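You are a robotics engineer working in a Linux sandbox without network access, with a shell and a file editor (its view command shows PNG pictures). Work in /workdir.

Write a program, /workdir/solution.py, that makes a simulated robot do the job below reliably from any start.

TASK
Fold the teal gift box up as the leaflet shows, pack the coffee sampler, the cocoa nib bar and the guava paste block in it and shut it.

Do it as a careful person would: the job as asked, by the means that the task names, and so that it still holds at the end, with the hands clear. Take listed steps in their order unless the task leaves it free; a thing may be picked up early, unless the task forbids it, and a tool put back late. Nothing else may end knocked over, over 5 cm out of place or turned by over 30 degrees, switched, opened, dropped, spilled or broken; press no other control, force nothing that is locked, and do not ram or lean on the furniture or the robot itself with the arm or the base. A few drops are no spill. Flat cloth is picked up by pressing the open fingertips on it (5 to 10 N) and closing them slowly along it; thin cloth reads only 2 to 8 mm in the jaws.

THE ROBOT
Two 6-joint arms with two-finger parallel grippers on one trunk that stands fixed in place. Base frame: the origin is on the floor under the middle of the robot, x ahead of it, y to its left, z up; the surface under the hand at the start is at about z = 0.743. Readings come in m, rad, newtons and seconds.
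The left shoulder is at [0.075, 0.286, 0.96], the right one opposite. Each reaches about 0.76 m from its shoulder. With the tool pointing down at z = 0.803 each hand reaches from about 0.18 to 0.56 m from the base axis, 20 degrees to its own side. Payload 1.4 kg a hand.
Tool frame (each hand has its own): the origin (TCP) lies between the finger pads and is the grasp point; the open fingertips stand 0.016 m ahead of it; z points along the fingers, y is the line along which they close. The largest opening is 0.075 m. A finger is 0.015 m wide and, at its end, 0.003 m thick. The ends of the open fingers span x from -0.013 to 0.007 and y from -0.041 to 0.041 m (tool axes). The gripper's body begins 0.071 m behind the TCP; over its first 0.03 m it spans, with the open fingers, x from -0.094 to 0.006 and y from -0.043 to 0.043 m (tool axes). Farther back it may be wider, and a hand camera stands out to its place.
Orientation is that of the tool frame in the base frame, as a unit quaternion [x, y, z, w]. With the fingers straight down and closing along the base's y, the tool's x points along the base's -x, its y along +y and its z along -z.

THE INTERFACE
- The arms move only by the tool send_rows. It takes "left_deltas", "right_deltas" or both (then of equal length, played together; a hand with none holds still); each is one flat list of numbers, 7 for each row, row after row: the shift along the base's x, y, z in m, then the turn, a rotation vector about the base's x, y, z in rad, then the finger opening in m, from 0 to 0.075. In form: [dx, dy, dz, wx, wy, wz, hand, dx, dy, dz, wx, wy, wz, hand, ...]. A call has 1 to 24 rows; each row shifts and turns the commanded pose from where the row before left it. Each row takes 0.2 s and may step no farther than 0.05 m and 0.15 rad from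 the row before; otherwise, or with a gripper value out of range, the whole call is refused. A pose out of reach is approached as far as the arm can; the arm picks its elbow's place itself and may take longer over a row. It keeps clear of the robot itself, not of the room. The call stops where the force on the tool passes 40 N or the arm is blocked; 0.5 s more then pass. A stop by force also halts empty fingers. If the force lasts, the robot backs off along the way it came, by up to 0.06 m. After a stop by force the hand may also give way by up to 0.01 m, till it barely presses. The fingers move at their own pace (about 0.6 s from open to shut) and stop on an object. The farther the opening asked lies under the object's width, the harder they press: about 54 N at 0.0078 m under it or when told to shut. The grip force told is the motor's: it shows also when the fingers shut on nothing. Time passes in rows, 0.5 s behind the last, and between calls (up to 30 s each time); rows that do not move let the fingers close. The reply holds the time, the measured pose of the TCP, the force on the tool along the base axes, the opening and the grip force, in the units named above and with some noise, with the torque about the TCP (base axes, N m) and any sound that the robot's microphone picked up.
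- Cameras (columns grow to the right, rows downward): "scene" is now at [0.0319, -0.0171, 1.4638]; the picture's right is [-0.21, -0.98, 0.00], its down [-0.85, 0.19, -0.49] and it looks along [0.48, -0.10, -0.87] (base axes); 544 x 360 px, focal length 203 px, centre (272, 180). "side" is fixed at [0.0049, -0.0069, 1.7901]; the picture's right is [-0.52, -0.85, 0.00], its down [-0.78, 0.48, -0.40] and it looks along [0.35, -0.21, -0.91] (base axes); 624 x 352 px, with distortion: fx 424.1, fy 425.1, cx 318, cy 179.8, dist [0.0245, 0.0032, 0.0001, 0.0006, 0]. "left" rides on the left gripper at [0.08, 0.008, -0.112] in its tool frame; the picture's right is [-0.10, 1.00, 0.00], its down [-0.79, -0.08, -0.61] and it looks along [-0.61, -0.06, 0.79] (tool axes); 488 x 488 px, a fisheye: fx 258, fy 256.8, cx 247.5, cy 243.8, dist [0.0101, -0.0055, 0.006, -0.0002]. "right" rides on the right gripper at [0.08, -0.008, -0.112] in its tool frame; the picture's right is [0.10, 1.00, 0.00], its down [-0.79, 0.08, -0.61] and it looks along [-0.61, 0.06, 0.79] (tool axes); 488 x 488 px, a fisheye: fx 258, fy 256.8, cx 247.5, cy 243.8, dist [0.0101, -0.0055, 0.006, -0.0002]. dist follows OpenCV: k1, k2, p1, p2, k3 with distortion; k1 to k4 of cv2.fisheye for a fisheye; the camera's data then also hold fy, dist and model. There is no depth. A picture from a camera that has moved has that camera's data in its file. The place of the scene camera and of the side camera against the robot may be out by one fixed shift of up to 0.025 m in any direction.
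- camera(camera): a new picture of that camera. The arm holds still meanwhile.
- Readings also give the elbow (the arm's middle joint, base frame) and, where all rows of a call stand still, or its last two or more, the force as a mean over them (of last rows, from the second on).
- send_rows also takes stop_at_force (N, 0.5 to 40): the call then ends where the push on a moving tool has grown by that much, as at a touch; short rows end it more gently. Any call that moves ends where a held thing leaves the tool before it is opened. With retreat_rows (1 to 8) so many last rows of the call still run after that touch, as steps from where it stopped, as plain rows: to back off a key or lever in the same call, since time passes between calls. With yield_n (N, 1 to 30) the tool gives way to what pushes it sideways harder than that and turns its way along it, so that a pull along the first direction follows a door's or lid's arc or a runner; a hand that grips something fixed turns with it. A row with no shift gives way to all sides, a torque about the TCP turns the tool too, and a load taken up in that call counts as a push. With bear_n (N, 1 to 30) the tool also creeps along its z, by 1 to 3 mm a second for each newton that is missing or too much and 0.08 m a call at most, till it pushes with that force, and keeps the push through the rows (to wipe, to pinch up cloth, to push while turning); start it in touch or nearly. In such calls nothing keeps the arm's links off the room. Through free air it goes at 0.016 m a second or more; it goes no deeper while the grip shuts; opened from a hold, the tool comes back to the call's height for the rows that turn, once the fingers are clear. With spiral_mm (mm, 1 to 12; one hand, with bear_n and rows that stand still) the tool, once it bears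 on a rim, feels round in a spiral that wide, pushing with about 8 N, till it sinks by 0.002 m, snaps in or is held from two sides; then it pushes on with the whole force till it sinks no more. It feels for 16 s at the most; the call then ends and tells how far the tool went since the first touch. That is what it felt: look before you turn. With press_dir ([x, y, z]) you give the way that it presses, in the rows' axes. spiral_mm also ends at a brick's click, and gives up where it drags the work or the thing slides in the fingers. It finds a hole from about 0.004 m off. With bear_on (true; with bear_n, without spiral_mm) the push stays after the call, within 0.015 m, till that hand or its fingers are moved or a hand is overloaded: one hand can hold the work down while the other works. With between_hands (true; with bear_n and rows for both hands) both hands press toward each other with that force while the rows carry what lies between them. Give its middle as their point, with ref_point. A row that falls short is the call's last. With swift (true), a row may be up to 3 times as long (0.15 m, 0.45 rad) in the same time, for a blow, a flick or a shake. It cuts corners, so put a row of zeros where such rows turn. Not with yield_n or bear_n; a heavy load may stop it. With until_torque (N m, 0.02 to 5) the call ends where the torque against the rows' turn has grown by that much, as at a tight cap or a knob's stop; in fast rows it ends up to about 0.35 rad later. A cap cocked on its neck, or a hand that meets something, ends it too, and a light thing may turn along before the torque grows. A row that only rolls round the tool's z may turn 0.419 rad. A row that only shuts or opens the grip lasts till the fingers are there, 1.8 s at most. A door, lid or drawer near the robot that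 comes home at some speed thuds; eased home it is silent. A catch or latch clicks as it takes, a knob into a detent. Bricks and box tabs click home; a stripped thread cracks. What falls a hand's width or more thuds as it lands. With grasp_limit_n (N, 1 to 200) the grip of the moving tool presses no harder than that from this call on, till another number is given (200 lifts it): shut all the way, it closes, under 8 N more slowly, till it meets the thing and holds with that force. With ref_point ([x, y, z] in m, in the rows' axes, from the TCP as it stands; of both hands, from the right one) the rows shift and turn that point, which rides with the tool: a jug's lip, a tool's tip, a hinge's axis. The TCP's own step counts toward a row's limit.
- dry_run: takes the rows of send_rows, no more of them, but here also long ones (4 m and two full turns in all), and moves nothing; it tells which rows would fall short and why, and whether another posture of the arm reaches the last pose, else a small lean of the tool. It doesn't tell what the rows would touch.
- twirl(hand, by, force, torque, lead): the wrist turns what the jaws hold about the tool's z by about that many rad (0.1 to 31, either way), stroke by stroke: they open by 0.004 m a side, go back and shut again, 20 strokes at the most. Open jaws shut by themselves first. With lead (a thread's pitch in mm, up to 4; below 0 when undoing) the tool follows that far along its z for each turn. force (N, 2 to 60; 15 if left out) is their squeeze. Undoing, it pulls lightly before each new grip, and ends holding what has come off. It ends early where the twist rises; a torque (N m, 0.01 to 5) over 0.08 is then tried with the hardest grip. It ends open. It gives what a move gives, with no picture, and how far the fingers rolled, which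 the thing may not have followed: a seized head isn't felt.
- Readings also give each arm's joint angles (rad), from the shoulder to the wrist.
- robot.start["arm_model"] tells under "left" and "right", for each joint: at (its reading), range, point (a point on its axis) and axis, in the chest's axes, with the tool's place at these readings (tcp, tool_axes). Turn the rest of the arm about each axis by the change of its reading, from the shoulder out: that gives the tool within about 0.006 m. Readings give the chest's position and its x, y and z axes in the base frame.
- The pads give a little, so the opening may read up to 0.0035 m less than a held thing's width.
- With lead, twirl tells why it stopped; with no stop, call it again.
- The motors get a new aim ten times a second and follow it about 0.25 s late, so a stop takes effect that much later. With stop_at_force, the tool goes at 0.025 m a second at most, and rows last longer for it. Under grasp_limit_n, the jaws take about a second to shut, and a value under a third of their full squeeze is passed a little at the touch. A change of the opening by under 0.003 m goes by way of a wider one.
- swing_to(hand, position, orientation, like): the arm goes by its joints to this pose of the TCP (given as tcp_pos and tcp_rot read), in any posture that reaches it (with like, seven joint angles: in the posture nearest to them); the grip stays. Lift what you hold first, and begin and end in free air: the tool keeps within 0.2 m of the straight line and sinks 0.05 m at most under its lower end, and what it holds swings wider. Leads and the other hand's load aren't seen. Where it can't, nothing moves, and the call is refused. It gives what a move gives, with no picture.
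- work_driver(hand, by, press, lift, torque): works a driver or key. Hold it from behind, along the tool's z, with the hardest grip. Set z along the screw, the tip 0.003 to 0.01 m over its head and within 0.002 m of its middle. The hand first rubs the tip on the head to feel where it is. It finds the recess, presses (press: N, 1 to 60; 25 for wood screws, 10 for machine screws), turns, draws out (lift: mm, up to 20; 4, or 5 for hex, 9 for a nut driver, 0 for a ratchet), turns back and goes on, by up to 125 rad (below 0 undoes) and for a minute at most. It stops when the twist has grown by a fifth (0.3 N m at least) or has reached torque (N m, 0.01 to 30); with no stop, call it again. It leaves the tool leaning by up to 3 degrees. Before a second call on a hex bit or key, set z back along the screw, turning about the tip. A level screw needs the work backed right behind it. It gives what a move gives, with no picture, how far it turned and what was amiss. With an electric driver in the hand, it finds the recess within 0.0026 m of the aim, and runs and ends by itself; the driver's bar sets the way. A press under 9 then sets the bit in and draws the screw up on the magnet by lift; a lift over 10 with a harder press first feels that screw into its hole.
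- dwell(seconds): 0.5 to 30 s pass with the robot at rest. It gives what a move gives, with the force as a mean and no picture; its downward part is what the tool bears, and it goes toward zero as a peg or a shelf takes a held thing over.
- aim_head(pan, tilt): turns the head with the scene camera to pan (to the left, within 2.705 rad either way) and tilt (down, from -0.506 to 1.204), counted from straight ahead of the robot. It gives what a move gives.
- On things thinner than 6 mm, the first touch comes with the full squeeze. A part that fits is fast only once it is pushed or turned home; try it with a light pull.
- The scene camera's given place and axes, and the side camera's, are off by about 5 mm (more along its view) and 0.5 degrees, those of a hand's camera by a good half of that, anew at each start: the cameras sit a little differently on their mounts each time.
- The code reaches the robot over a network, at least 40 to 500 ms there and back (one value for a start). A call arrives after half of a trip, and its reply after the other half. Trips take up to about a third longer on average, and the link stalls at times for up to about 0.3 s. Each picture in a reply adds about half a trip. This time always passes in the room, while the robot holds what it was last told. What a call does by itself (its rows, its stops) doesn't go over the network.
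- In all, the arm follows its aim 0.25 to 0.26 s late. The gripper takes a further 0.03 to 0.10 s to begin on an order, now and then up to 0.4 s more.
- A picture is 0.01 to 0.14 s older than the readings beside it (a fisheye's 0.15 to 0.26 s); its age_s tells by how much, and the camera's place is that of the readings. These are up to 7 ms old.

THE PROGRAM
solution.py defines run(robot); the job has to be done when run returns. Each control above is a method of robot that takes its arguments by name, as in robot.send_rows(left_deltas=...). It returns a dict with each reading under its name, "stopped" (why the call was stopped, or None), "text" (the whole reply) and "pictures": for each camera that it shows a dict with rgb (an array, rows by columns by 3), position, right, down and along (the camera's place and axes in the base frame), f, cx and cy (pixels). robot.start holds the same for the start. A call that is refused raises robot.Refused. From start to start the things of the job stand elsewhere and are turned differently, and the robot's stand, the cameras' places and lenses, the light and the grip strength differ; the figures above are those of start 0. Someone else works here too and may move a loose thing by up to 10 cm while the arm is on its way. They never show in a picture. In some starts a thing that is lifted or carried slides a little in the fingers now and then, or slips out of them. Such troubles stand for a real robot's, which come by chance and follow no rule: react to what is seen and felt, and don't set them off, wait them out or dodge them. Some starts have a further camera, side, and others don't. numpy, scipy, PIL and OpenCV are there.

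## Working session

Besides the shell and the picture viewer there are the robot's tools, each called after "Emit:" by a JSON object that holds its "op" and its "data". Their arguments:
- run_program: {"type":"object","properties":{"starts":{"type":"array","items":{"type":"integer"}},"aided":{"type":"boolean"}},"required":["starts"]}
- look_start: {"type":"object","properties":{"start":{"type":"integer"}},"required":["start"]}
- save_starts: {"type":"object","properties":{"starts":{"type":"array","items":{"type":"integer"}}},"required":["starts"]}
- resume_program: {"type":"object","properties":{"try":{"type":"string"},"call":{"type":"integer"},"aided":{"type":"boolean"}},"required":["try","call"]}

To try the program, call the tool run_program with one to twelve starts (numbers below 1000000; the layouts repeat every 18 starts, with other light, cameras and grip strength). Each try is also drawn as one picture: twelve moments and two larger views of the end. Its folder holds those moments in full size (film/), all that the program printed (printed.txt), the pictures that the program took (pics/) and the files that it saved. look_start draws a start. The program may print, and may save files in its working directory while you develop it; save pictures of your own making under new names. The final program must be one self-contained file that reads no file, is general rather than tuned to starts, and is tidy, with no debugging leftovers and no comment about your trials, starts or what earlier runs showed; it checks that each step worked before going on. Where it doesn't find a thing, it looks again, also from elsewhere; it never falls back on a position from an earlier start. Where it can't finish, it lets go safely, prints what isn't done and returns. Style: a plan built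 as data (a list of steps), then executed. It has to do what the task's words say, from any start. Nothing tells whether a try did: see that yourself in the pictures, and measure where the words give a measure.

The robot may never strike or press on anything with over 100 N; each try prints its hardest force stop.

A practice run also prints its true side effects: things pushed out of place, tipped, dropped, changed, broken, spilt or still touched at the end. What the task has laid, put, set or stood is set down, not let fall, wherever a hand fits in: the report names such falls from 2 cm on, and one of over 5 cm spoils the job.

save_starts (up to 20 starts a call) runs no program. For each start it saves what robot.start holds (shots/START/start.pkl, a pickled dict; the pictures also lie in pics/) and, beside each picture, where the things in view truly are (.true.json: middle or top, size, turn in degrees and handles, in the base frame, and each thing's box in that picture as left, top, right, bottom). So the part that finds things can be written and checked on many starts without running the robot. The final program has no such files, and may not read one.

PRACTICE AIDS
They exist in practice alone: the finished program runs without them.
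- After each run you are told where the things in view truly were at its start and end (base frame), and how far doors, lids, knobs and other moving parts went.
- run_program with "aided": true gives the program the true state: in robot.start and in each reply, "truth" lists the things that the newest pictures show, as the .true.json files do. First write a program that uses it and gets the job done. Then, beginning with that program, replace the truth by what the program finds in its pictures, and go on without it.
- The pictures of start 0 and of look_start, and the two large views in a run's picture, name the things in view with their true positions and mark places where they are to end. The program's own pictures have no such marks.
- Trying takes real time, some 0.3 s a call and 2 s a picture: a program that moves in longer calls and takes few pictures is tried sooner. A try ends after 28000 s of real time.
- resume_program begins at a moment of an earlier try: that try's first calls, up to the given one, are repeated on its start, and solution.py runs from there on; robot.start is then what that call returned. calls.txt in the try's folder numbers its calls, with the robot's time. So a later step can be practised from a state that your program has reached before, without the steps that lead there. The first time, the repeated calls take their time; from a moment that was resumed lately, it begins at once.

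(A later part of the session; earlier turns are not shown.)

```bash
cd /workdir/dev; cat dbg.py; cat mk.sh; cat sm.sh; cat ed.py; cat dry.py; nproc
```

```text
import pickle, base64, zlib, traceback, sys
np.set_printoptions(precision=1, suppress=True, linewidth=220, legacy='1.25')
_LOG = []
def log(*a):
    if not _LOG: _LOG.append(open('log.txt', 'w'))
    _LOG[0].write(' '.join(str(x) for x in a) + '\n'); _LOG[0].flush()
def print(*a): log('PRINT', *a)
def key(n): return n.replace('teal gift box ', '').replace(' wall top', ' top').replace(' wall', '').replace('lid wing', 'wing').replace(' flap', '')
def short(n): return ''.join(w[0] for w in n.split()).upper() if ' ' in n else n
class Spy:
    def __init__(s, robot, n0=0):
        s.rb = robot; s.start = robot.start; s.Refused = robot.Refused; s.last = dict(robot.start); s.n = n0; s.k = 0; s.tag = ''; s.job = None; s.T = {}; s.stage = ''; s.prev = {}
    def __getattr__(s, name):
        def call(**k):
            s.n += 1
            r = getattr(s.rb, name)(**k); s.last = {**s.last, **r}
            for t in r.get('truth') or []: s.T[key(t['name'])] = dict(t, n=s.n)
            if name == 'camera':
                s.k += 1; c = k['camera']; d = dict(s.last); d['pictures'] = {c: r['pictures'][c]}
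                if s.job: d['state'] = s.job.sight.state.copy(); d['spread'] = np.float32(s.job.sight.spread)
                pickle.dump(d, open(f'shot{s.k:03d}_{s.tag or s.stage}_{c}.pkl', 'wb'))
            else:
                note = [l[:110] for l in r['text'].split('\n') if l and not l.startswith(('time', 'left_', 'right_', 'chest', 'head', 'left joints', 'right joints', 'stops so far'))]
                if note: log(f"  !{s.n} t={s.last['time']:.0f}", *note)
            return r
        return call
def truth(j, age=0): return {n: t for n, t in j.robot.T.items() if t['n'] >= j.robot.n - age}
def true_place(j):
    b = j.robot.T.get('teal gift box'); return b and np.array([b['centre'][0] * 1e3, b['centre'][1] * 1e3, b['yaw']])
def true_good(j, n):
    b = j.robot.T.get(n); return b and f"true{np.array([*np.array(b['centre']) * 1e3 - [0, 0, 743], b['yaw']]).astype(int)}" + (f"tilt{b['tilt']}" if b['tilt'] else '')
def changed(j):
    out = []
    for n, t in sorted(truth(j).items()):
        if 'now' in t and abs(t['now'] - j.robot.prev.get(n, 0)) > 2.5: out.append(f"{short(n)}={t['now']:.0f}"); j.robot.prev[n] = t['now']
    return ' '.join(out)
def rep(j, tag='', hand=None, finger=0):
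    b = j.robot.T.get('teal gift box')
    pos = f"{hand[0]}{j.tip(hand, finger).round().astype(int)} g{j.arms.opening(hand):.0f} F{(frame(j.sight.place)[1].T @ j.robot.last[hand + '_force']).round().astype(int)}" if hand else ''
    log(f"  {j.robot.n} {tag}", pos, b and f"box{true_place(j).astype(int)}" + (f" tilt{b['tilt']} z{b['centre'][2]}" if b['tilt'] else ''), changed(j))
def tab(j, tag, hand):
    T = truth(j); t, i = (T.get(f'{hand} {n}', {}).get('now') for n in ('top', 'inner'))
    log(' ', j.robot.n, tag, j.tip(hand).round(), f"g{j.arms.opening(hand):.1f} gf{j.robot.last[hand + '_grip_force']} F{np.round(j.robot.last[hand + '_force'])} t={t} i={i} heard={j.arms.heard}")
def gauge(j):
    if true_place(j) is not None: j.gauge = offset(true_place(j), j.sight.place); log('gauge', j.gauge, 'errors', [np.degrees(j.arms.errors[h][:6]) for h in HANDS])
def compare(j):
    T = truth(j, 6); f = j.sight.folds; tp = true_place(j); seen = getattr(j, 'said', {}); j.said = dict(f)
    log(' look', j.sight.note, j.sight.place.round(), tp is not None and f"err{offset(tp, j.sight.place) - getattr(j, 'gauge', 0)}",
        ' '.join(f"{short(n)}={a:.0f}" + (f"({T[n]['now']:.0f})" if n in T else '') for n, a in f.items() if abs(a - seen.get(n, 0)) > 3 or n in T and abs(T[n]['now'] - a) > 5))
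def snap(j, cam, tag): j.robot.tag = tag; j.robot.camera(camera=cam); j.robot.tag = ''
def note_margin(arms, h, ways):
    m = arms.margin(h, *ways)
    if m < 0:
        w = min(ways, key=lambda w: arms.margin(h, w)); f = sys._getframe()
        names = []
        while f and len(names) < 6: names.append(f'{f.f_code.co_name}:{f.f_lineno}'); f = f.f_back
        log('  margin', h, round(m, 2), w.p.round(), np.array2string(joints_for(h, w.p, w.R, arms.errors[h])[0], precision=2), names[2:5])
def in_trouble(j, e):
    log('TROUBLE', repr(e)[:100], [f'{f.name}:{f.lineno}' for f in traceback.extract_tb(e.__traceback__)][1:-1])
    for h in HANDS: rep(j, 'exc', h); snap(j, h, 'exc')
    snap(j, 'scene', 'exc')
def save(j, name, index):
    a = j.arms; d = {k: v for k, v in j.__dict__.items() if k not in ('robot', 'arms', 'sight', 'table_views')}
    st = dict(n=j.robot.n, index=index, job=d, state=j.sight.state, spread=j.sight.spread, sent=a.sent, joints=a.joints, slack=a.slack, way={h: tuple(w) for h, w in a.way.items()}, reply={k: v for k, v in j.robot.last.items() if k != 'pictures'})
    pickle.dump(st, open(f'state_{name}.pkl', 'wb'))
def announce(j, step):
    i = PLAN.index(step); j.count = getattr(j, 'count', {}); j.count[i] = j.count.get(i, 0) + 1; name = f'{i}{"abcdefghijkl"[j.count[i] - 1]}'; j.robot.stage = name
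    log(f"== {name} {step.aim} call {j.robot.n} t={j.robot.last['time']:.0f}"); save(j, name, i)
STATE = None; LAST = 99
def run(robot):
    spy = Spy(robot); st = STATE and pickle.loads(zlib.decompress(base64.b64decode(STATE[min(STATE, key=lambda t: abs(t - robot.start['time']))])))
    if st: spy.start = {**st['reply'], **robot.start}; spy.last = dict(spy.start); spy.n = st['n']
    j = Job(spy); spy.job = j; first = 0
    if st:
        j.__dict__.update(st['job']); j.count = {}; j.sight.state[:] = st['state']; j.sight.spread = st['spread']; a = j.arms; first = st['index']
        a.sent, a.joints, a.slack, a.way = st['sent'], st['joints'], st['slack'], {h: Way(*w) for h, w in st['way'].items()}
    try:
        for step in PLAN[first:LAST + 1]: perform(j, step)
        log('FINISHED')
        if LAST + 1 < len(PLAN): announce(j, PLAN[LAST + 1])
    except Exception as e:
        log('EXC', repr(e)[:150], [f'{f.name}:{f.lineno}' for f in traceback.extract_tb(e.__traceback__)][1:])
    log('end t=', j.robot.last['time'])
#!/bin/bash
# mk.sh LAST [RUNDIR-prefix STATE]...   (extra code in $X)
cd /workdir/dev; cat $(LC_ALL=C ls ../src/*.py) dbg.py $X > ../solution.py; echo "LAST = $1" >> ../solution.py; shift
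[ -n "$2" ] && python3 - "$@" <<'P'
import base64,zlib,glob,pickle,sys,os
a=sys.argv[1:]; S={}
for r,s in zip(a[::2],a[1::2]):
    f=glob.glob(f'/workdir/runs/{r}*/state_{s}.pkl')[0]; b=open(f,'rb').read(); d=pickle.loads(b); print(os.path.basename(os.path.dirname(f)),'call',d['n'])
    S[d['reply']['time']]=base64.b64encode(zlib.compress(b))
open('../solution.py','a').write('\nSTATE=%r\n'%S)
P
python3 -m py_compile ../solution.py
#!/bin/bash
# summary
for d in /workdir/runs/$1*; do echo "#### $(basename $d) $(grep '^== ' $d/log.txt | awk '{print $2}' | tr '\n' ' ')"; grep -E '^(TROUBLE|EXC|FINISHED|end t|let_go)' $d/log.txt | cut -c1-${W:-170}; done
class F:
    def __init__(s,n): import glob; s.p=glob.glob(f'/workdir/src/{n}_*.py')[0]; s.s=open(s.p).read()
    def R(s,a,b): assert s.s.count(a)==1,(a,s.s.count(a)); s.s=s.s.replace(a,b); s.w(); return s
    def S(s,a,b,new): i=s.s.index(a); k=s.s.index(b,i) if b else len(s.s); s.s=s.s[:i]+new+s.s[k:]; s.w(); return s
    def w(s): open(s.p,'w').write(s.s)
"""dry.py STATE 'code': runs a step against a perfect robot to check reach and syntax."""
import sys,pickle,glob,os,numpy as np
SRC=''.join(open(f).read() for f in sorted(glob.glob('/workdir/src/*.py')))+open('/workdir/dev/dbg.py').read()
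exec(SRC)
import builtins
def log(*a): builtins.print(*a)
st=pickle.load(open(sys.argv[1],'rb'))
class Rb:
    Refused=RuntimeError
    def __init__(s): s.start=dict(st['reply']); s.r=dict(s.start); s.r['text']=''; s.r['stopped']=None; s.r['truth']=[]
    def send_rows(s,**k):
        s.r=dict(s.r)
        for h in HANDS:
            if h+'_deltas' in k:
                D=np.reshape(k[h+'_deltas'],(-1,7)); p=np.array(s.r[h+'_tcp_pos']); q=Rotation.from_quat(s.r[h+'_tcp_rot'])
                assert len(D)<=24
                for d in D:
                    assert np.linalg.norm(d[:3])<=.05 and np.linalg.norm(d[3:6])<=.15,d
                    p=p+d[:3]; q=Rotation.from_rotvec(d[3:6])*q
                s.r[h+'_tcp_pos']=list(p); s.r[h+'_tcp_rot']=list(q.as_quat()); s.r[h+'_grip_width']=max(d[6],MINW); n=len(D)
        s.r['time']+=.2*n+.7
        return s.r
    def dwell(s,seconds): s.r['time']+=seconds; return s.r
    def aim_head(s,**k): return s.r
MINW=0.003
spy=Spy(Rb()); j=job=Job(spy); spy.job=j
j.__dict__.update(st['job']); j.sight.state[:]=st['state']; j.sight.spread=st['spread']
for h in HANDS: j.arms.restart(h,75)
Job.glance=lambda *a,**k:True
def snap(*a): pass
def rep(j,tag='',hand=None,finger=0):
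    if hand: log(' ',tag,hand,j.tip(hand,finger).round(),'margin',round(j.arms.margin(hand,j.arms.way[hand]),2),'stand',round(room_to_stand(j.arms.way[hand])))
t0=spy.rb.r['time']
exec(sys.argv[2]); log('took',spy.rb.r['time']-t0,'s',spy.n,'calls')
2
```

```bash
cd /workdir/runs; for s in 36 37 38; do echo "######## $s"; awk '/^== 16a/,/^== 20a/' 071_start$s/log.txt | cut -c1-210 | head -${N:-75}; done
```

```text
######## 36
== 16a crease the left side flap call 375 t=816
  382 front wall r[ 42 -62  39] g2 F[ 2 -2  1] box[417  -7 -92] front=86 RFE=101
  391 raised l[ 96 -10  77] g0 F[-1  5 -3] box[417  -7 -92] front=81 LO=89 LT=3
 look (557, 0.91, 2133) [420.  -6. -92.] err[ 0.2 -0.3 -0. ] LFE=83(90) LBE=96(91) LO=50(49)
== 17a crease the right side flap call 399 t=868
  409 front wall l[ 42 -64  40] g2 F[-1 -4  0] box[416  -6 -92] front=85 LO=49
  416 raised r[ 94 -13  88] g0 F[ 2 -1 -3] box[416  -6 -92] front=82 RBE=88 RI=32 RO=86 RT=5
 look (544, 0.92, 1870) [424.  -7. -92.] err[ 0.5  1.1 -0.1] LFE=84(90) LBE=96(91) RO=48(47)
== 18a roll the right side wall over the ears call 424 t=923
  430 front wall r[ 41 -66  38] g2 F[ 4 -2  1] box[419  -8 -92] RBE=84 RI=26 RO=47 RT=1
  437 ear l[91 34 39] g2 F[-4 -6  4] box[419  -8 -92] 
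  442 square l[92 28 29] g2 F[-1 -5 19] box[423  -8 -92] back=84 front=92
  443 square r[ 43 -55  38] g3 F[ 4 -6  7] box[423  -8 -92] 
  449 raised r[ 94 -14  87] g0 F[ 2  1 -4] box[424  -8 -93] RBE=89 RO=89
  450 spread r[120  -6  57] g54 F[ 2 -1  5] box[420  -4 -96] LBE=94 LFE=95 RBE=98 RI=45 RT=13
  451 half r[97 -9 49] g49 F[ 3 -4  3] box[420  -4 -96] front=86 RBE=93 RI=51 RT=61
  453 rolled r[ 99 -13  25] g35 F[-3  2  2] box[421  -4 -96] RBE=89 RFE=89 RI=58 RT=94
  456 squeezed [95. 25. 27.] g8.5 gf54.4 F[ 0.  2. -0.] t=70.1 i=110.0 heard=0
  !457 t=990 heard: click, click
  457 palm10 [96. 24. 23.] g9.4 gf18.7 F[-9. -3. 21.] t=79.8 i=100.5 heard=2
  458 palm18 [98. 24. 19.] g9.9 gf20.6 F[-9. -3. 25.] t=79.9 i=100.4 heard=2
  459 palm21 [98. 23. 14.] g10.0 gf11.5 F[-6. -2. 26.] t=80.8 i=99.6 heard=2
  460 palm21 [98. 24. 15.] g10.0 gf7.0 F[-6. -2. 24.] t=80.8 i=99.5 heard=2
  461 palm21 [98. 24. 15.] g10.1 gf6.7 F[-5. -2. 25.] t=80.8 i=99.5 heard=2
  462 open [93. 23. 17.] g26.1 gf0.2 F[ 0.  1. -5.] t=81.0 i=98.3 heard=2
 look (425, 0.89, 1582) [437.  15. -85.] err[-1.   0.1 -0.2] front=87(86) back=86 LFE=84(90) LBE=96(91) LO=43(39) RFE=90(90) RO=90(90) RT=90(81) RI=90(98)
== 19a roll the left side wall over the ears call 469 t=1011
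-- bring [415.   0. -90.]
  477 front wall l[ 42 -64  39] g2 F[ 0  3 -1] box[434  14 -85] LBE=91 LFE=90 LO=40 RI=98
 look (465, 0.91, 1576) [416.  -0. -89.] err[ 0.1  1.4 -0.2] LFE=84(90) LBE=96(91) RT=90(81) RI=90(98)
  493 front wall r[ 41 -63  40] g2 F[ 2 -2  1] box[413  -2 -89] RT=81
  498 raised l[ 96 -11  78] g0 F[-3 -2 -2] box[413  -2 -89] front=90 LO=90
  499 spread l[134   2  52] g54 F[-8 -3  9] box[414  -3 -90] LBE=96 LFE=98 LI=26 LT=22
  500 half l[95 -6 43] g49 F[-5 -5  3] box[414  -4 -90] LBE=91 LFE=90 LI=34 LT=85
  502 rolled l[ 97 -10  21] g36 F[ 2 -1  4] box[414  -4 -90] LI=54 LT=98
  !504 t=1079 stopped in row 4 (left hand): the held thing left the tool; the commanded pose is now the measured one
  505 squeezed [90. 26. 23.] g8.2 gf54.1 F[ 2. -5. -3.] t=71.0 i=109.1 heard=2
  506 palm10 [90. 24. 20.] g9.0 gf18.7 F[-6. -1. 20.] t=72.0 i=108.1 heard=2
  507 palm18 [91. 22. 15.] g9.1 gf19.5 F[-6. -2. 29.] t=77.6 i=102.7 heard=2
  !508 t=1086 heard: click, click
  508 palm21 [92. 20. 12.] g9.1 gf12.0 F[-5.  0. 28.] t=82.5 i=97.8 heard=4
  509 palm21 [92. 21. 12.] g9.5 gf7.0 F[-6.  0. 28.] t=90.1 i=90.3 heard=4
  510 palm21 [92. 21. 12.] g9.5 gf6.5 F[-6.  1. 28.] t=90.5 i=89.9 heard=4
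  511 open [86. 28. 20.] g26.2 gf0.0 F[-1. -2. -1.] t=90.5 i=88.8 heard=4
 look (356, 0.88, 1420) [422.  -3. -91.] err[-0.3  0.3  0.1] front=93(90) LFE=90(90) LBE=90(90) LO=90(90) LT=90(90) LI=90(89) RT=90(82) RI=90(98)
== 20a pack the coffee sampler call 518 t=1104
######## 37
== 16a crease the left side flap call 410 t=860
  417 front wall r[ 40 -62  41] g3 F[ 2 -1  2] box[424  -2 -91] RFE=98
  426 raised l[ 94 -10  87] g0 F[-1 -1 -3] box[423  -3 -91] LI=35 LO=83 LT=6
 look (511, 0.9, 2324) [413.  -2. -91.] err[0.  0.1 0.3] LFE=87(93) LO=46(46) LI=28(27)
== 17a crease the right side flap call 434 t=908
  442 front wall l[ 41 -62  39] g2 F[-3 -3  0] box[426  -4 -91] tilt1 z0.745 LI=27 LO=46 LT=1
  449 raised r[ 96 -12  87] g0 F[ 2  0 -2] box[423  -2 -91] RI=29 RO=84 RT=7
 look (472, 0.88, 2031) [414.   1. -91.] err[-0.2  0.7  0.3] LFE=88(93) RO=47(46) RI=24(22)
== 18a roll the right side wall over the ears call 457 t=958
  463 front wall r[ 41 -66  39] g2 F[ 3 -3  0] box[424  -1 -91] RI=22 RO=46 RT=3
  471 ear l[92 33 37] g2 F[-5 -7  3] box[424   0 -91] LBE=90
  474 square l[92 23 26] g2 F[ 2 -2 12] box[424   0 -91] front=92
  475 square r[ 43 -58  38] g2 F[ 2 -7  6] box[424   0 -91] 
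  481 raised r[ 97 -12  85] g0 F[ 1  1 -2] box[424   1 -92] RO=86
  482 spread r[122  -3  59] g53 F[2 1 4] box[421   3 -94] LBE=93 RBE=96 RI=36 RO=91 RT=12
  483 half r[101  -8  50] g49 F[1 0 3] box[421   3 -94] front=85 RI=42 RT=69
  485 rolled r[ 99 -11  28] g35 F[-1  0  4] box[421   3 -94] RBE=89 RFE=89 RI=58 RT=92
  488 squeezed [93. 28. 26.] g8.9 gf59.4 F[ 1.  2. -0.] t=70.6 i=109.5 heard=0
  489 palm10 [94. 26. 22.] g9.1 gf20.0 F[-6. -3. 20.] t=71.4 i=108.7 heard=0
  !490 t=1022 heard: click, click
  490 palm18 [94. 24. 18.] g9.4 gf20.9 F[-9. -2. 25.] t=80.2 i=100.2 heard=2
  !491 t=1024 stopped in row 3 (right hand): the force on the tool passed its limit at 40 N (the readings are from after the
PRINT   trouble: stopped in row 3 (right hand): the force on the tool passed its limit at 40 N (the readings are from after the stop); the commanded pose is now the measured one
TROUBLE Trouble('stopped in row 3 (right hand): the force on the tool passed its limit at 40 N (the readings ['side_wall:1405', 'press_home:1386', 'go:746']
  491 exc l[97 33 31] g2 F[0 0 0] box[441   2 -87] tilt1 z0.746 LBE=88 LFE=87 RI=99 RT=81
  492 exc r[92 31 20] g9 F[ 1 -1  2] box[440   2 -87] tilt1 z0.746 
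 look (405, 0.85, 1736) [424.  -2. -85.] err[-1.9 -0.  -0. ] front=86 back=85 LBE=93(87) RBE=83 RO=94(90) RT=96(81) RI=94(98)
== 18b roll the right side wall over the ears call 509 t=1049
  520 front wall r[ 42 -64  39] g3 F[-1  3  0] box[434  -3 -85] back=85
  527 ear l[93 24 29] g2 F[-2 -2  3] box[434  -3 -85] LO=39
  529 square l[95 21 25] g2 F[0 3 8] box[436  -1 -83] front=91
  530 square r[ 44 -55  38] g3 F[ 3 -8  7] box[436  -1 -83] 
  536 raised r[ 93 -19  78] g0 F[-1  6 -1] box[436  -1 -83] 
  537 spread r[115  -9  49] g54 F[-1 -5  3] box[436  -1 -83] 
  538 half r[106 -22  32] g49 F[1 0 0] box[436  -1 -83] 
  540 rolled r[108 -24  13] g35 F[-1 -1  2] box[436  -1 -83] front=87
  543 squeezed [93. 23. 18.] g8.5 gf59.2 F[ 3.  4. -0.] t=81.1 i=99.3 heard=2
  544 palm10 [93. 22. 13.] g9.1 gf20.0 F[-8. -3. 24.] t=81.2 i=99.2 heard=2
  545 palm18 [94. 19.  8.] g9.1 gf20.6 F[-6. -2. 29.] t=81.7 i=98.6 heard=2
  546 palm21 [95. 17.  6.] g9.1 gf12.8 F[-6. -2. 32.] t=87.6 i=92.9 heard=2
  547 palm21 [95. 17.  5.] g9.4 gf7.2 F[-6. -1. 32.] t=91.1 i=89.3 heard=2
  548 palm21 [95. 17.  5.] g9.4 gf7.2 F[-6. -1. 32.] t=91.1 i=89.3 heard=2
  549 open [87. 25. 17.] g26.3 gf0.0 F[-3.  1.  5.] t=91.1 i=88.3 heard=2
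  551 squeezed [94. 24. 17.] g8.7 gf58.6 F[3. 3. 0.] t=91.3 i=89.2 heard=2
  552 palm10 [93. 22. 13.] g8.9 gf20.7 F[-3. -2. 21.] t=91.3 i=89.1 heard=2
  553 palm18 [94. 19.  7.] g8.9 gf20.2 F[-6. -2. 28.] t=91.3 i=89.1 heard=2
  554 palm21 [95. 17.  5.] g9.3 gf13.0 F[-5. -2. 32.] t=91.3 i=89.1 heard=2
  555 palm21 [95. 18.  5.] g9.3 gf7.1 F[-5. -2. 31.] t=91.3 i=89.1 heard=2
  556 palm21 [95. 18.  5.] g9.3 gf6.7 F[-5. -2. 31.] t=91.3 i=89.1 heard=2
  557 open [87. 25. 17.] g26.2 gf0.1 F[-6. -0.  7.] t=91.1 i=88.2 heard=2
  559 squeezed [94. 25. 17.] g8.5 gf58.8 F[ 4.  4. -0.] t=91.3 i=89.2 heard=2
  560 palm10 [94. 23. 13.] g9.1 gf20.0 F[-4. -1. 22.] t=91.3 i=89.2 heard=2
  561 palm18 [95. 20.  8.] g9.1 gf20.4 F[-4. -1. 28.] t=91.3 i=89.2 heard=2
  562 palm21 [96. 17.  5.] g9.2 gf12.8 F[-4. -1. 30.] t=91.3 i=89.2 heard=2
  563 palm21 [96. 18.  5.] g9.2 gf6.8 F[-4. -2. 31.] t=91.3 i=89.1 heard=2
  564 palm21 [96. 18.  5.] g9.3 gf7.0 F[-4. -2. 30.] t=91.3 i=89.1 heard=2
  565 open [86. 25. 17.] g26.4 gf0.0 F[1. 4. 2.] t=91.1 i=88.2 heard=2
 look (416, 0.88, 1732) [425.  16. -81.] err[-0.9 -0.6  0.3] back=90 LBE=93(87) LO=36(34) RBE=84(90) RO=90(90) RT=91(91) RI=102(88)
== 18c roll the right side wall over the ears call 572 t=1160
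-- bring [415.   0. -90.]
  578 front wall l[ 42 -62  39] g3 F[-3 -3  1] box[436  12 -81] back=91 LO=33 RI=88
 look (447, 0.91, 1717) [417.  -1. -90.] err[-0.6  1.9  0.4] RI=101(88)
  594 front wall r[ 43 -63  41] g3 F[-1  2  1] box[425  -4 -90] RT=91
  602 ear l[91 23 27] g2 F[-3 -4  5] box[424  -3 -89] 
  604 square l[92 22 26] g2 F[1 3 9] box[426  -3 -88] front=91
  605 square r[ 45 -59  39] g3 F[ 4 -9  8] box[426  -3 -88] 
  611 raised r[ 96 -21  76] g0 F[ 0  0 -3] box[426  -3 -88] 
  612 spread r[116  -9  49] g54 F[-1 -3  3] box[426  -3 -88] 
  613 half r[106 -20  33] g48 F[ 3 -4  1] box[426  -3 -88] 
  615 rolled r[109 -24  11] g35 F[-2  1  2] box[426  -3 -88] 
  618 squeezed [95. 24. 17.] g8.6 gf59.3 F[ 4.  3. -0.] t=89.5 i=91.0 heard=2
  619 palm10 [95. 22. 13.] g8.9 gf19.7 F[-2.  0. 24.] t=89.5 i=90.9 heard=2
  620 palm18 [95. 18.  6.] g8.9 gf20.9 F[-3. -1. 29.] t=89.7 i=90.8 heard=2
  621 palm21 [97. 17.  5.] g9.2 gf12.9 F[-4. -2. 31.] t=90.4 i=90.0 heard=2
  622 palm21 [96. 17.  5.] g9.4 gf7.0 F[-5. -2. 31.] t=90.7 i=89.7 heard=2
######## 38
== 16a crease the left side flap call 427 t=938
  434 front wall r[ 42 -63  40] g2 F[ 2 -3  1] box[404  -3 -90] front=87 RFE=98
  441 raised l[ 97 -12  85] g0 F[-2 -1 -4] box[405  -3 -90] front=82 LBE=88 LI=21 LO=86 LT=4
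 look (561, 0.9, 1869) [410.  -5. -90.] err[ 0.3 -0.5 -0.4] front=83(82) LO=48(47)
== 17a crease the right side flap call 449 t=989
  455 front wall l[ 42 -66  39] g2 F[-2 -2  0] box[405  -3 -90] LBE=85 LO=47
  462 raised r[ 95 -11  87] g0 F[ 2  2 -2] box[404  -3 -90] RI=32 RO=85 RT=5
 look (530, 0.9, 1644) [407.  -3. -90.] err[-1.   1.2 -0.5] LBE=90(84) RO=48(47)
== 18a roll the right side wall over the ears call 470 t=1039
  476 front wall r[ 42 -66  39] g2 F[ 3 -2  2] box[403  -3 -91] RI=26 RO=47 RT=1
  485 ear l[92 36 41] g2 F[1 1 4] box[403  -2 -90] LBE=89
  490 square l[92 25 31] g2 F[ 1  3 10] box[405   0 -89] front=92
  491 square r[ 44 -54  38] g2 F[ 2 -6  6] box[405   0 -89] 
  497 raised r[ 95 -12  86] g0 F[ 1  2 -2] box[405   0 -89] tilt1 z0.746 RO=87
  498 spread r[120  -1  58] g54 F[1 2 3] box[405   0 -89] tilt1 z0.746 RBE=93 RI=47 RO=91 RT=14
  499 half r[98 -4 56] g48 F[ 5 -4  6] box[405   0 -89] RI=54 RT=46
  501 rolled r[101  -9  28] g35 F[0 1 4] box[405   0 -89] LI=19 RBE=90 RI=107
  504 squeezed [92. 25. 22.] g7.8 gf57.5 F[ 2.  3. -3.] t=56.2 i=123.2 heard=0
  505 palm10 [92. 25. 20.] g8.7 gf20.7 F[-6. -3. 22.] t=58.8 i=120.7 heard=0
  506 palm18 [95. 23. 15.] g8.7 gf20.9 F[-6. -3. 28.] t=60.0 i=119.6 heard=0
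  507 palm21 [95. 23. 15.] g8.6 gf12.7 F[-5. -2. 30.] t=60.6 i=119.0 heard=0
  508 palm21 [95. 23. 15.] g8.7 gf7.4 F[-7. -2. 29.] t=61.5 i=118.2 heard=0
  509 palm21 [95. 23. 15.] g9.2 gf6.8 F[-6. -2. 30.] t=62.8 i=116.9 heard=0
  510 open [85. 26. 20.] g26.1 gf0.0 F[-2.  2. -2.] t=64.8 i=98.8 heard=0
  512 squeezed [91. 27. 24.] g8.1 gf58.9 F[ 2.  4. -0.] t=59.2 i=120.4 heard=0
  513 palm10 [92. 27. 22.] g8.8 gf20.3 F[-10.  -3.  22.] t=60.1 i=119.5 heard=0
  514 palm18 [94. 26. 18.] g8.8 gf20.2 F[-9. -3. 28.] t=61.0 i=118.7 heard=0
  515 palm21 [95. 25. 16.] g8.9 gf12.8 F[-6. -2. 28.] t=62.2 i=117.5 heard=0
  516 palm21 [96. 25. 15.] g9.2 gf7.3 F[-6. -3. 27.] t=65.5 i=114.3 heard=0
  517 palm21 [95. 25. 15.] g9.2 gf7.6 F[-7. -3. 28.] t=67.1 i=112.8 heard=0
  518 open [85. 28. 21.] g26.3 gf0.0 F[-2.  1. -1.] t=68.7 i=94.2 heard=0
  520 squeezed [91. 28. 25.] g8.6 gf58.9 F[ 2.  3. -0.] t=62.6 i=117.2 heard=0
  521 palm10 [92. 27. 23.] g8.8 gf19.8 F[-9. -3. 22.] t=62.5 i=117.2 heard=0
  522 palm18 [94. 27. 19.] g8.9 gf20.5 F[-9. -3. 26.] t=63.4 i=116.4 heard=0
  523 palm21 [96. 26. 16.] g9.1 gf12.8 F[-8. -1. 26.] t=66.2 i=113.7 heard=0
  524 palm21 [95. 26. 16.] g9.5 gf6.9 F[-7. -2. 26.] t=67.5 i=112.4 heard=0
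  525 palm21 [95. 26. 16.] g9.5 gf7.7 F[-6. -2. 26.] t=68.3 i=111.7 heard=0
  526 open [85. 30. 20.] g26.4 gf0.2 F[-4. -1.  2.] t=68.0 i=95.3 heard=0
 look (465, 0.89, 1538) [405.   4. -84.] err[-0.7  0.7 -0.2] front=86(86) back=79 LBE=90(85) LO=41(37) LI=13(18) RBE=90(85) RT=44(37) RI=63(69)
== 18b roll the right side wall over the ears call 533 t=1156
  540 front wall r[ 41 -62  38] g3 F[ 1 -2  1] box[402   5 -84] back=79 front=86 RBE=85 RFE=90 RI=70 RO=46 RT=38
  546 ear l[91 29 34] g2 F[-6 -5  4] box[402   6 -84] LO=37 LT=1
  551 square l[94 25 31] g2 F[ 2  4 12] box[405   9 -82] front=92 LFE=92
  552 square r[ 42 -52  38] g2 F[ 2 -8  6] box[405   9 -82] 
  558 raised r[ 92 -11  84] g0 F[ 2  5 -3] box[403   8 -83] tilt1 z0.746 
  559 spread r[120   0  63] g54 F[ 2 -2  9] box[406  10 -81] RBE=97 RI=73 RO=51 RT=46
  560 half r[111   1  65] g49 F[ 6 -7 11] box[406  10 -81] RBE=105 RI=62 RO=57 RT=56
  562 rolled r[99  3 66] g36 F[ 3 -7 26] box[406  10 -81] RBE=115 RI=71 RO=64 RT=45
  565 squeezed [78. 66. 71.] g0.2 gf45.5 F[2. 2. 5.] t=45.4 i=72.0 heard=0
PRINT   trouble: the right side flap did not roll over
TROUBLE Trouble('the right side flap did not roll over') ['side_wall:1405']
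  565 exc l[105  27  31] g2 F[-1  3 14] box[422  18 -73] LBE=84 LFE=88 LO=31 RBE=105 RO=58
  566 exc r[78 66 71] g0 F[-2  2  5] box[422  18 -73] 
  !571 t=1229 left hand out of reach, approached as far as the arm can: row 4 (row 4: the arm would meet the robot's body; s
PRINT   trouble while letting go: the left hand fell short
 look (430, 0.9, 1420) [401.  19. -65.] err[-0.7  0.3  0.2] front=81 LFE=72(68) LBE=82(84) LO=14(14) LT=4(1) LI=17(18) RO=51(51) RT=52(39) RI=58(71)
== 18c roll the right side wall over the ears call 583 t=1251
-- bring [415.   0. -90.]
  593 front wall r[ 39 -88  14] g0 F[ 1 -1  1] box[403  25 -63] front=84 LFE=69 RBE=88 RO=51 RT=39
PRINT   trouble: the hand missed the front wall
TROUBLE Trouble('the hand missed the front wall') ['carry_by_front:1089']
  593 exc l[267 105 170] g75 F[-1 -2 -1] box[403  25 -63] 
  594 exc r[ 39 -88  14] g0 F[ 1 -1  1] box[403  25 -63] 
 look (428, 0.9, 1630) [408.  24. -63.] err[-0.1  0.1  0.2] tuck=5(-0) RT=54(39) RI=55(71)
-- bring [415.   0. -90.]
  617 front wall r[ 43 -63  40] g2 F[-1 -1 -1] box[404  24 -63] RO=48
 look (464, 0.89, 1627) [416.  -3. -90.] err[ 0.3 -0.5 -0.2] RO=48(48) RT=55(39) RI=55(71)
  633 front wall r[ 41 -65  39] g2 F[0 3 0] box[411  -1 -90] 
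  639 ear l[91 29 35] g2 F[-1  0  4] box[411  -1 -90] LBE=90 LO=15
  642 square l[93 23 27] g2 F[ 0 -4 13] box[411  -1 -90] tilt1 z0.746 front=92 LO=0 RO=46
  643 square r[ 43 -57  40] g2 F[ 4 -8  8] box[411  -1 -90] tilt1 z0.746 
  649 raised r[ 91 -10  85] g0 F[ 1  0 -3] box[413  -1 -90] LO=11
  650 spread r[119  -1  62] g54 F[ 3 -2  9] box[413  -1 -90] RFE=95 RI=75 RO=49 RT=45
  651 half r[113   2  62] g49 F[ 6 -5 12] box[414   0 -89] RI=60 RT=59
  653 rolled r[115   3  60] g37 F[ 2 -3 23] box[415   0 -89] RO=46
```

```bash
cd /workdir/runs; for s in 39 44 49; do echo "######## $s"; awk '/^== 16a/,/^== 20a/' 071_start$s/log.txt | cut -c1-200 | grep -v '^PRINT' | head -${N:-66}; done
```

```text
######## 39
== 16a crease the left side flap call 373 t=908
  381 front wall r[ 42 -60  39] g2 F[ 1 -2  1] box[415  -4 -91] front=90 RFE=101
  387 raised l[ 95 -11  87] g0 F[-2 -3 -2] box[415  -4 -92] front=84 LBE=86 LI=30 LO=83 LT=5
 look (541, 0.91, 2233) [413.  -5. -92.] err[-1.4 -1.4 -0.1] LFE=90(95) LO=47(46)
== 17a crease the right side flap call 395 t=963
  401 front wall l[ 39 -62  39] g3 F[-2 -2  2] box[416  -4 -91] front=87 LBE=84 LI=23 LO=46 LT=1
  408 raised r[ 94 -17  80] g0 F[ 2  1 -4] box[416  -4 -91] front=82 RBE=90 RI=16 RO=90 RT=4
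 look (509, 0.9, 1938) [415.  -2. -91.] err[ 0.5  1.  -0.6] RO=51(50)
== 18a roll the right side wall over the ears call 416 t=1017
  426 front wall r[ 42 -66  38] g3 F[0 2 1] box[414  -4 -92] front=88 RBE=87 RO=49
  432 ear l[92 38 42] g2 F[-3 -5  3] box[415  -2 -91] LBE=89
  437 square l[95 26 30] g2 F[3 2 8] box[418  -1 -90] tilt2 z0.746 front=92
  438 square r[ 43 -57  40] g2 F[ 4 -8  8] box[418  -1 -90] tilt2 z0.746 
  444 raised r[ 93 -19  79] g0 F[ 2 -1 -4] box[412   4 -94] tilt1 z0.747 LBE=93 RO=86
  445 spread r[120 -12  50] g53 F[3 0 3] box[409  14 -97] tilt1 z0.746 LBE=97 RBE=102 RO=91 RT=7
  446 half r[115 -12  42] g49 F[ 5 -3  4] box[ 404   31 -102] LBE=103 RBE=98 RT=2 RW=-3
  448 rolled r[113 -23  19] g34 F[ 2 -1  5] box[ 404   32 -102] back=86 RBE=95 RT=5
  451 squeezed [103.  23.  16.] g0.2 gf38.1 F[ 3. -1. -2.] t=2.2 i=14.4 heard=0
TROUBLE Trouble('the right side flap did not roll over') ['side_wall:1405']
  451 exc l[112  29  30] g2 F[-1  1 10] box[410  34 -99] RBE=89 RO=84 RT=2
  452 exc r[103  23  16] g0 F[ 1  3 -2] box[410  34 -99] 
 look (471, 0.86, 2356) [346.  80. -91.] err[ 1.3 -2.9 -1. ] back=77(77) LFE=86(86) LO=44(43)
== 18b roll the right side wall over the ears call 469 t=1126
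-- bring [415.   0. -90.]
  475 front wall r[ 42 -62  39] g2 F[-1 -1  1] box[345  85 -89] back=76 LFE=86 RO=50
 look (472, 0.91, 1818) [413.   3. -89.] err[-0.5 -1.4 -0.1] RFE=95(101) RBE=92(87)
  493 front wall r[ 42 -62  42] g3 F[ 1 -2 -1] box[415   4 -88] front=88 RW=1
  504 ear l[90 -9  6] g2 F[-4 -5  4] box[414   5 -88] LBE=83 LFE=96 LO=16
  509 square l[92 -5  3] g2 F[ 5  1 14] box[418   7 -86] front=90
  510 square r[ 42 -57  40] g4 F[  3 -11   6] box[418   7 -86] 
  516 raised r[ 86 -12  91] g0 F[ 1  4 -2] box[417   8 -87] tilt1 z0.747 RO=91
  517 spread r[112  -1  62] g54 F[ 3 -2  4] box[417   8 -87] tilt1 z0.746 RBE=93 RFE=105 RI=33 RT=20
  518 half r[91 -6 56] g49 F[ 3 -4  4] box[417   8 -87] RBE=98 RI=48 RT=52
  520 rolled r[92 -4 43] g35 F[ 1 -2  9] box[417   8 -87] RBE=89 RFE=99 RI=105 RT=30
  !521 t=1239 stopped in row 4 (right hand): the held thing left the tool; the commanded pose is now the measured one
  523 squeezed [67. 38. 50.] g18.9 gf46.1 F[-2.  1.  6.] t=37.5 i=116.4 heard=0
TROUBLE Trouble('the right side flap did not roll over') ['side_wall:1405']
  523 exc l[99  7  9] g2 F[-1  1  0] box[442  27 -79] front=87 LFE=103 RFE=92 RI=116 RT=38
  524 exc r[67 38 50] g19 F[-1 -2  6] box[442  27 -79] 
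 look (462, 0.89, 1879) [426.  -1. -82.] err[-1.7  0.3 -0.8] front=81 back=79 LFE=93(95) LO=19(18) LI=27(22) RFE=90(88) RBE=88(86) RT=34(26) RI=65(70)
== 18c roll the right side wall over the ears call 541 t=1276
-- bring [415.   0. -90.]
  551 front wall r[ 54 -66  33] g2 F[-1  4  0] box[434  -6 -84] front=74 LFE=95 RBE=86 RFE=88 RI=70 RO=51 RT=26
 look (513, 0.91, 2029) [427. -12. -88.] err[-0.4 -0.1 -1. ] back=74(74) RT=33(26) RI=64(70)
  572 front wall r[ 55 -65  33] g2 F[ 1 -1  0] box[437 -17 -90] tilt1 z0.746 back=73
  580 ear l[92 30 37] g2 F[ 0 -2  4] box[437 -15 -89] LBE=87 LO=20
  585 square l[97 42 34] g2 F[-2  3 18] box[461  -9 -82] tilt2 z0.748 front=77 LFE=91
  586 square r[ 58 -32  36] g3 F[  8 -12   9] box[461  -9 -82] tilt2 z0.748 
  592 raised r[120 -22  65] g0 F[ 0  0 -2] box[461 -10 -83] back=76
  593 spread r[147 -14  37] g54 F[ 1 -4  4] box[461 -10 -83] RFE=104 RI=73
  594 half r[127 -26  35] g48 F[ 6 -7 10] box[461 -10 -83] front=57 RFE=166 RI=81 RO=69 RT=31
  596 rolled r[120 -27  37] g37 F[ 1 -9 25] box[461 -10 -82] RFE=172 RI=96 RO=77 RT=15
  599 squeezed [124.  26.  14.] g0.2 gf42.4 F[2. 2. 1.] t=26.3 i=70.2 heard=0
TROUBLE Trouble('the right side flap did not roll over') ['side_wall:1405']
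  599 exc l[100  40  26] g2 F[-2 -1 12] box[486 -12 -71] front=40 LBE=76 RFE=166 RI=70 RO=50 RT=26
  600 exc r[124  26  14] g0 F[-2  2  1] box[486 -12 -71] 
  !603 t=1401 stopped in row 1 (left hand): the force on the tool passed its limit at 40 N (the readings are from after the 
 look (469, 0.88, 2087) [461.  -5. -75.] err[-4.3  0.2 -1.1] front=67 tuck=-0 LBE=81(76) RFE=101(104) RO=48(48) RT=30(25)
EXC Trouble('it did not work in 3 tries') ['perform:1687']
end t= 1429.2
######## 44
== 16a crease the left side flap call 380 t=750
  388 front wall r[ 42 -65  38] g2 F[0 0 2] box[430  -9 -92] front=85 RFE=103
  397 raised l[97 -8 75] g0 F[ 0  1 -3] box[431 -11 -93] front=82 LO=89 LT=3
 look (538, 0.91, 2131) [419.  -9. -92.] err[-0.6 -1.6  0.1] LFE=91(89) LO=49(49)
== 17a crease the right side flap call 405 t=798
  415 front wall l[ 41 -65  40] g2 F[1 5 1] box[433  -9 -93] LO=48
  422 raised r[ 98 -13  86] g0 F[ 1  3 -4] box[433  -8 -93] RBE=87 RI=22 RO=84 RT=4
 look (511, 0.93, 1900) [425.  -8. -92.] err[-0.6  1.8  0.2] RFE=89(103) RO=47(46)
== 18a roll the right side wall over the ears call 430 t=848
  439 front wall r[ 41 -65  39] g2 F[0 1 0] box[436 -10 -93] RBE=84 RI=18 RO=45 RT=1
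  449 ear l[92 35 38] g2 F[-2 -2  4] box[436 -10 -93] 
  454 square l[92 24 26] g2 F[ 1 -4 18] box[437 -10 -93] back=85 front=92
  455 square r[ 44 -58  38] g3 F[ 6 -9  5] box[437 -10 -93] 
  461 raised r[ 95 -14  85] g0 F[ 2  0 -4] box[439 -11 -93] LO=46 RBE=89 RO=89
  462 spread r[123  -5  58] g54 F[3 1 4] box[439 -10 -93] RBE=95 RI=37 RT=17
  463 half r[100 -10  49] g48 F[ 4 -4  2] box[439 -10 -93] RBE=92 RI=34 RT=78
  465 rolled r[100 -13  30] g35 F[0 0 5] box[439 -10 -93] RFE=93 RI=53 RT=94
  468 squeezed [93. 24. 26.] g8.5 gf27.5 F[ 2.  4. -2.] t=68.7 i=111.3 heard=0
  469 palm10 [92. 22. 22.] g8.5 gf28.3 F[-7. -1. 22.] t=69.2 i=110.8 heard=0
  470 palm18 [92. 19. 16.] g8.5 gf28.6 F[-10.  -2.  27.] t=70.4 i=109.7 heard=0
  471 palm21 [93. 18. 15.] g8.9 gf28.4 F[-10.  -1.  28.] t=71.3 i=108.8 heard=0
  472 palm21 [93. 18. 15.] g8.9 gf29.1 F[-11.  -0.  28.] t=72.1 i=108.0 heard=0
  473 palm21 [93. 19. 15.] g8.9 gf29.0 F[-10.  -1.  28.] t=72.9 i=107.3 heard=0
  !474 t=920 heard: click, click
  474 open [92. 23. 18.] g25.5 gf0.0 F[ 1.  4. -2.] t=92.7 i=86.6 heard=2
 look (456, 0.9, 1683) [430.  11. -87.] err[-1.9  0.5  0.2] front=94(91) back=84(85) LO=43(39) RO=90(90) RT=90(93) RI=90(87)
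== 19a roll the left side wall over the ears call 481 t=933
  489 front wall r[ 41 -57  41] g2 F[-1  3  0] box[444  10 -88] tilt1 z0.746 RFE=90 RI=87
  494 raised l[98 -7 76] g0 F[-2  0 -2] box[443  10 -87] tilt1 z0.746 LO=90
  495 spread l[138   9  50] g54 F[-7 -1  5] box[445   5 -89] LBE=95 LFE=99 LT=8
  496 half l[127  10  70] g48 F[-13  -7  20] box[450  -4 -91] LBE=102 LFE=115 LT=16
  498 rolled l[116   7  70] g34 F[-6 -8 30] box[450  -4 -91] LFE=112
  !499 t=968 stopped in row 4 (left hand): the force on the tool passed its limit at 40 N (the readings are from after the 
TROUBLE Trouble('stopped in row 4 (left hand): the force on the tool passed its limit at 40 N (the readings  ['side_wall:1405', 'press_home:1378', 'go:746']
  499 exc l[115  26  55] g32 F[ 0  3 -1] box[452  -5 -91] LBE=92 LFE=96 LI=24 LT=10
  500 exc r[ 53 -54  38] g2 F[0 1 1] box[452  -5 -91] 
 look (393, 0.89, 1859) [452. -87. -74.] err[-0.5  4.6  0.4] front=87(90) LO=51 LT=5
== 19b roll the left side wall over the ears call 517 t=993
-- bring [415.   0. -90.]
  526 front wall l[ 41 -65  39] g2 F[1 2 0] box[464 -94 -76] tilt1 z0.745 LFE=89 LI=18 LO=51 LT=6
 look (402, 0.88, 1551) [410.  -2. -91.] err[-1.6  1.3  0.1] LFE=95(89)
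  541 front wall r[ 42 -62  39] g2 F[ 0 -3  2] box[419  -3 -91] 
  546 raised l[ 90 -14  85] g0 F[-1  5 -3] box[419  -3 -91] LI=21 LO=90 LT=10
  547 spread l[113  -3  59] g54 F[-3 -2  4] box[419  -3 -91] LI=36 LT=25
  548 half l[96 -8 49] g48 F[-4 -4  3] box[419  -3 -91] LFE=92 LT=74
  550 rolled l[ 97 -11  31] g35 F[ 0 -1  6] box[419  -3 -91] LI=51 LT=94
  !552 t=1059 stopped in row 4 (left hand): the held thing left the tool; the commanded pose is now the measured one
  553 squeezed [90. 24. 24.] g8.8 gf38.0 F[ 1. -3. -1.] t=68.3 i=111.7 heard=2
  554 palm10 [89. 24. 19.] g8.7 gf37.5 F[-8.  2. 23.] t=69.0 i=111.0 heard=2
  555 palm18 [90. 21. 14.] g8.8 gf37.5 F[-8.  0. 27.] t=69.5 i=110.6 heard=2
  556 palm21 [90. 20. 12.] g8.8 gf37.5 F[-8.  0. 29.] t=69.9 i=110.1 heard=2
  557 palm21 [90. 20. 12.] g8.8 gf37.6 F[-9.  0. 29.] t=70.0 i=110.0 heard=2
  558 palm21 [90. 20. 12.] g8.8 gf37.4 F[-8.  1. 30.] t=70.1 i=110.0 heard=2
  559 open [85. 26. 22.] g25.5 gf0.1 F[-4. -2. -0.] t=69.6 i=109.0 heard=2
  561 squeezed [91. 26. 23.] g7.9 gf59.2 F[ 2. -3.  1.] t=69.1 i=111.0 heard=2
  562 palm10 [90. 24. 18.] g8.8 gf20.4 F[-7.  2. 19.] t=69.9 i=110.1 heard=2
  563 palm18 [89. 22. 15.] g8.9 gf20.8 F[-6. -0. 28.] t=71.8 i=108.3 heard=2
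  564 palm21 [91. 19. 11.] g9.0 gf13.2 F[-5. -1. 26.] t=77.7 i=102.5 heard=2
  !565 t=1077 heard: click, click
  565 palm21 [91. 19. 11.] g9.0 gf6.8 F[-5. -1. 26.] t=84.2 i=96.2 heard=4
  566 palm21 [91. 20. 11.] g9.0 gf6.6 F[-4. -0. 26.] t=85.6 i=94.8 heard=4
  567 open [84. 26. 20.] g26.1 gf0.1 F[-2. -2. -2.] t=89.5 i=89.9 heard=4
 look (350, 0.87, 1427) [418.  -6. -93.] err[-2.   1.2 -0.6] LFE=90(90) LBE=90(90) LO=90(90) LT=90(90) LI=90(90)
== 20a pack the coffee sampler call 574 t=1092
######## 49
== 16a crease the left side flap call 529 t=1165
  537 front wall r[ 43 -67  38] g2 F[-2  2  0] box[424  -8 -90] RFE=94
  546 raised l[95 -6 76] g0 F[-3 -3 -1] box[424  -9 -90] LI=20 LO=90 LT=3
 look (569, 0.91, 2042) [427.  -8. -90.] err[ 1.1 -2.8  0.3] front=86(83) LO=51(50)
== 17a crease the right side flap call 554 t=1223
  565 front wall l[ 42 -64  39] g2 F[-1 -3  1] box[426  -7 -90] LO=50
  572 raised r[ 93 -11  87] g0 F[ 3  2 -2] box[426  -7 -90] RBE=89 RI=30 RO=88 RT=5
 look (532, 0.91, 1778) [427.  -5. -90.] err[ 0.7 -0.1  0.5] RFE=91(94) RO=52(49) RI=19(25)
== 18a roll the right side wall over the ears call 580 t=1284
  587 front wall r[ 42 -66  38] g2 F[-2  1  0] box[425  -7 -90] RBE=86 RI=25 RO=49 RT=2
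  595 ear l[91 34 37] g2 F[-2 -3  5] box[424  -7 -90] LO=47
  600 square l[93 26 27] g2 F[ 0 -5 16] box[425  -7 -90] tilt2 z0.747 back=89 front=92
  601 square r[ 44 -60  40] g2 F[ 4 -9  8] box[425  -7 -90] tilt2 z0.747 
  607 raised r[ 94 -14  84] g0 F[ 2 -1 -2] box[426  -6 -91] LBE=92 RBE=90 RO=90
  608 spread r[123  -9  55] g53 F[ 5 -7  6] box[422  -3 -94] LFE=96 RI=45 RT=19
  609 half r[100  -7  50] g49 F[ 2 -2  2] box[428  -4 -91] front=89 LFE=92 RFE=92 RI=59 RO=85 RT=59
  611 rolled r[ 99 -13  25] g35 F[0 1 4] box[428  -4 -91] RI=74 RO=88 RT=79
  614 squeezed [93. 24. 24.] g8.8 gf57.3 F[0. 0. 0.] t=69.7 i=110.4 heard=0
  615 palm10 [92. 23. 20.] g9.3 gf20.2 F[-11.  -5.  25.] t=72.2 i=107.9 heard=0
  !616 t=1363 heard: click, click
  616 palm18 [92. 21. 13.] g9.4 gf21.0 F[-10.  -3.  27.] t=79.6 i=100.7 heard=2
  617 palm21 [93. 20. 10.] g9.6 gf13.0 F[-8. -3. 28.] t=81.1 i=99.2 heard=2
  618 palm21 [93. 20.  9.] g9.3 gf6.7 F[-9. -2. 29.] t=81.5 i=98.8 heard=2
  619 palm21 [93. 20.  9.] g9.3 gf6.5 F[-9. -3. 28.] t=81.8 i=98.5 heard=2
  620 open [86. 25. 18.] g25.8 gf0.1 F[-2.  1.  3.] t=82.9 i=96.5 heard=2
 look (424, 0.89, 1487) [437.  13. -85.] err[ 0.5 -2.   0.1] front=89(88) back=89 LO=45(40) RO=90(90) RT=90(83) RI=90(96)
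== 19a roll the left side wall over the ears call 627 t=1385
-- bring [415.   0. -90.]
  634 front wall l[ 43 -63  39] g2 F[0 1 1] box[435  12 -84] LBE=90 LO=42 RI=96
 look (470, 0.92, 1502) [417.   3. -89.] err[-0.4 -0.   0.7] RT=90(83) RI=90(96)
  652 front wall r[ 41 -62  41] g2 F[ 2 -3  1] box[417   1 -89] RT=83
  657 raised l[95 -8 77] g0 F[-2 -1 -3] box[417   1 -89] LO=90
  658 spread l[135   8  52] g54 F[-8  1  8] box[421  -5 -90] LT=9
  659 half l[122  30  71] g47 F[-12  -3  13] box[425 -11 -92] front=91 LBE=107 LFE=106 LT=58
  661 rolled l[108  29  72] g34 F[-5 -5 24] box[425 -11 -92] LBE=104 LI=10 LT=96
  664 squeezed [78. 50. 40.] g8.5 gf56.7 F[ 1. -2.  2.] t=70.6 i=109.5 heard=2
  !665 t=1464 heard: click, click
  665 palm10 [78. 50. 37.] g9.3 gf21.5 F[-7.  3. 22.] t=79.8 i=100.5 heard=4
  666 palm18 [81. 47. 30.] g9.4 gf22.1 F[-9.  3. 29.] t=79.9 i=100.4 heard=4
  667 palm21 [83. 47. 22.] g9.7 gf9.9 F[-2.  1. 24.] t=90.3 i=90.1 heard=4
  668 palm21 [83. 47. 22.] g9.6 gf9.0 F[-5. -0. 25.] t=90.3 i=90.1 heard=4
  669 palm21 [83. 47. 22.] g9.8 gf7.1 F[-5.  1. 25.] t=90.3 i=90.1 heard=4
  670 open [76. 47. 25.] g26.0 gf0.1 F[ 5. -4. -2.] t=90.3 i=89.1 heard=4
 look (364, 0.9, 1326) [427.  -8. -93.] err[-0.2 -1.5  0.8] LBE=90(90) LO=90(90) LT=90(90) LI=90(89) RT=90(82) RI=90(97)
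== 20a pack the coffee sampler call 677 t=1487
```

```bash
cd /workdir/runs; cat ../dev/tr.py; for s in 36 37 38 39 44 49; do echo "## $s"; cd 071_start$s; python3 ../../dev/tr.py $(ls shot*_17a_scene.pkl | tail -1) $(ls shot*square* | head -1) | cut -c1-250; cd ..; done
```

```text
import pickle,sys,os
def key(n): return n.replace('teal gift box ', '').replace(' wall top', ' top').replace(' wall', '').replace('lid wing', 'wing').replace(' flap', '')
def short(n): return ''.join(w[0] for w in n.split()).upper() if ' ' in n else n
for f in sys.argv[1:]:
    d=pickle.load(open(f,'rb')); T=d.get('truth') or []
    b=[t for t in T if t['name']=='teal gift box']
    print(f[4:11],os.path.basename(f)[4:-4], b and (b[0]['tilt'],b[0]['centre'][2]), ' '.join(sorted(f"{short(key(t['name']))}={t['now']:.0f}" for t in T if 'now' in t and abs(t['now'])>2)))
## 36
085_17a 085_17a_scene (0, 0.744) LFE=90 LI=19 LO=49 RBE=84 RFE=101 RI=26 RO=47
086_squ 086_square_scene (0, 0.745) LBE=90 LFE=90 LI=19 LO=49 RBE=84 RFE=101 RO=47 back=84 front=92
## 37
094_17a 094_17a_scene (0, 0.744) LBE=87 LFE=93 LI=27 LO=46 RFE=98 RI=22 RO=46 RT=3
095_squ 095_square_scene (0, 0.745) LBE=90 LFE=91 LI=27 LO=45 RBE=86 RFE=97 RO=46 RT=3 front=92
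## 38
094_17a 094_17a_scene (0, 0.744) LBE=84 LFE=94 LI=19 LO=47 RFE=98 RI=26 RO=47
095_squ 095_square_scene (0, 0.745) LBE=88 LFE=93 LI=19 LO=47 RBE=88 RFE=97 RO=47 front=92
## 39
085_17a 085_17a_scene (0, 0.744) LFE=95 LI=23 LO=46 RBE=87 RFE=101 RI=14 RO=50
086_squ 086_square_scene (2, 0.746) LBE=89 LFE=95 LI=23 LO=46 RBE=87 RFE=101 RO=49 front=92
## 44
084_17a 084_17a_scene (0, 0.744) LBE=92 LFE=89 LI=17 LO=48 RBE=84 RI=18 RO=46
085_squ 085_square_scene (0, 0.745) LBE=91 LFE=88 LI=17 LO=48 RBE=84 RFE=103 RO=45 back=85 front=92
## 49
099_17a 099_17a_scene (0, 0.744) LBE=90 LFE=90 LI=19 LO=50 RFE=94 RI=25 RO=49
100_squ 100_square_scene (2, 0.747) LBE=91 LFE=91 LI=19 LO=47 RBE=86 RFE=94 RO=49 back=89 front=92
```

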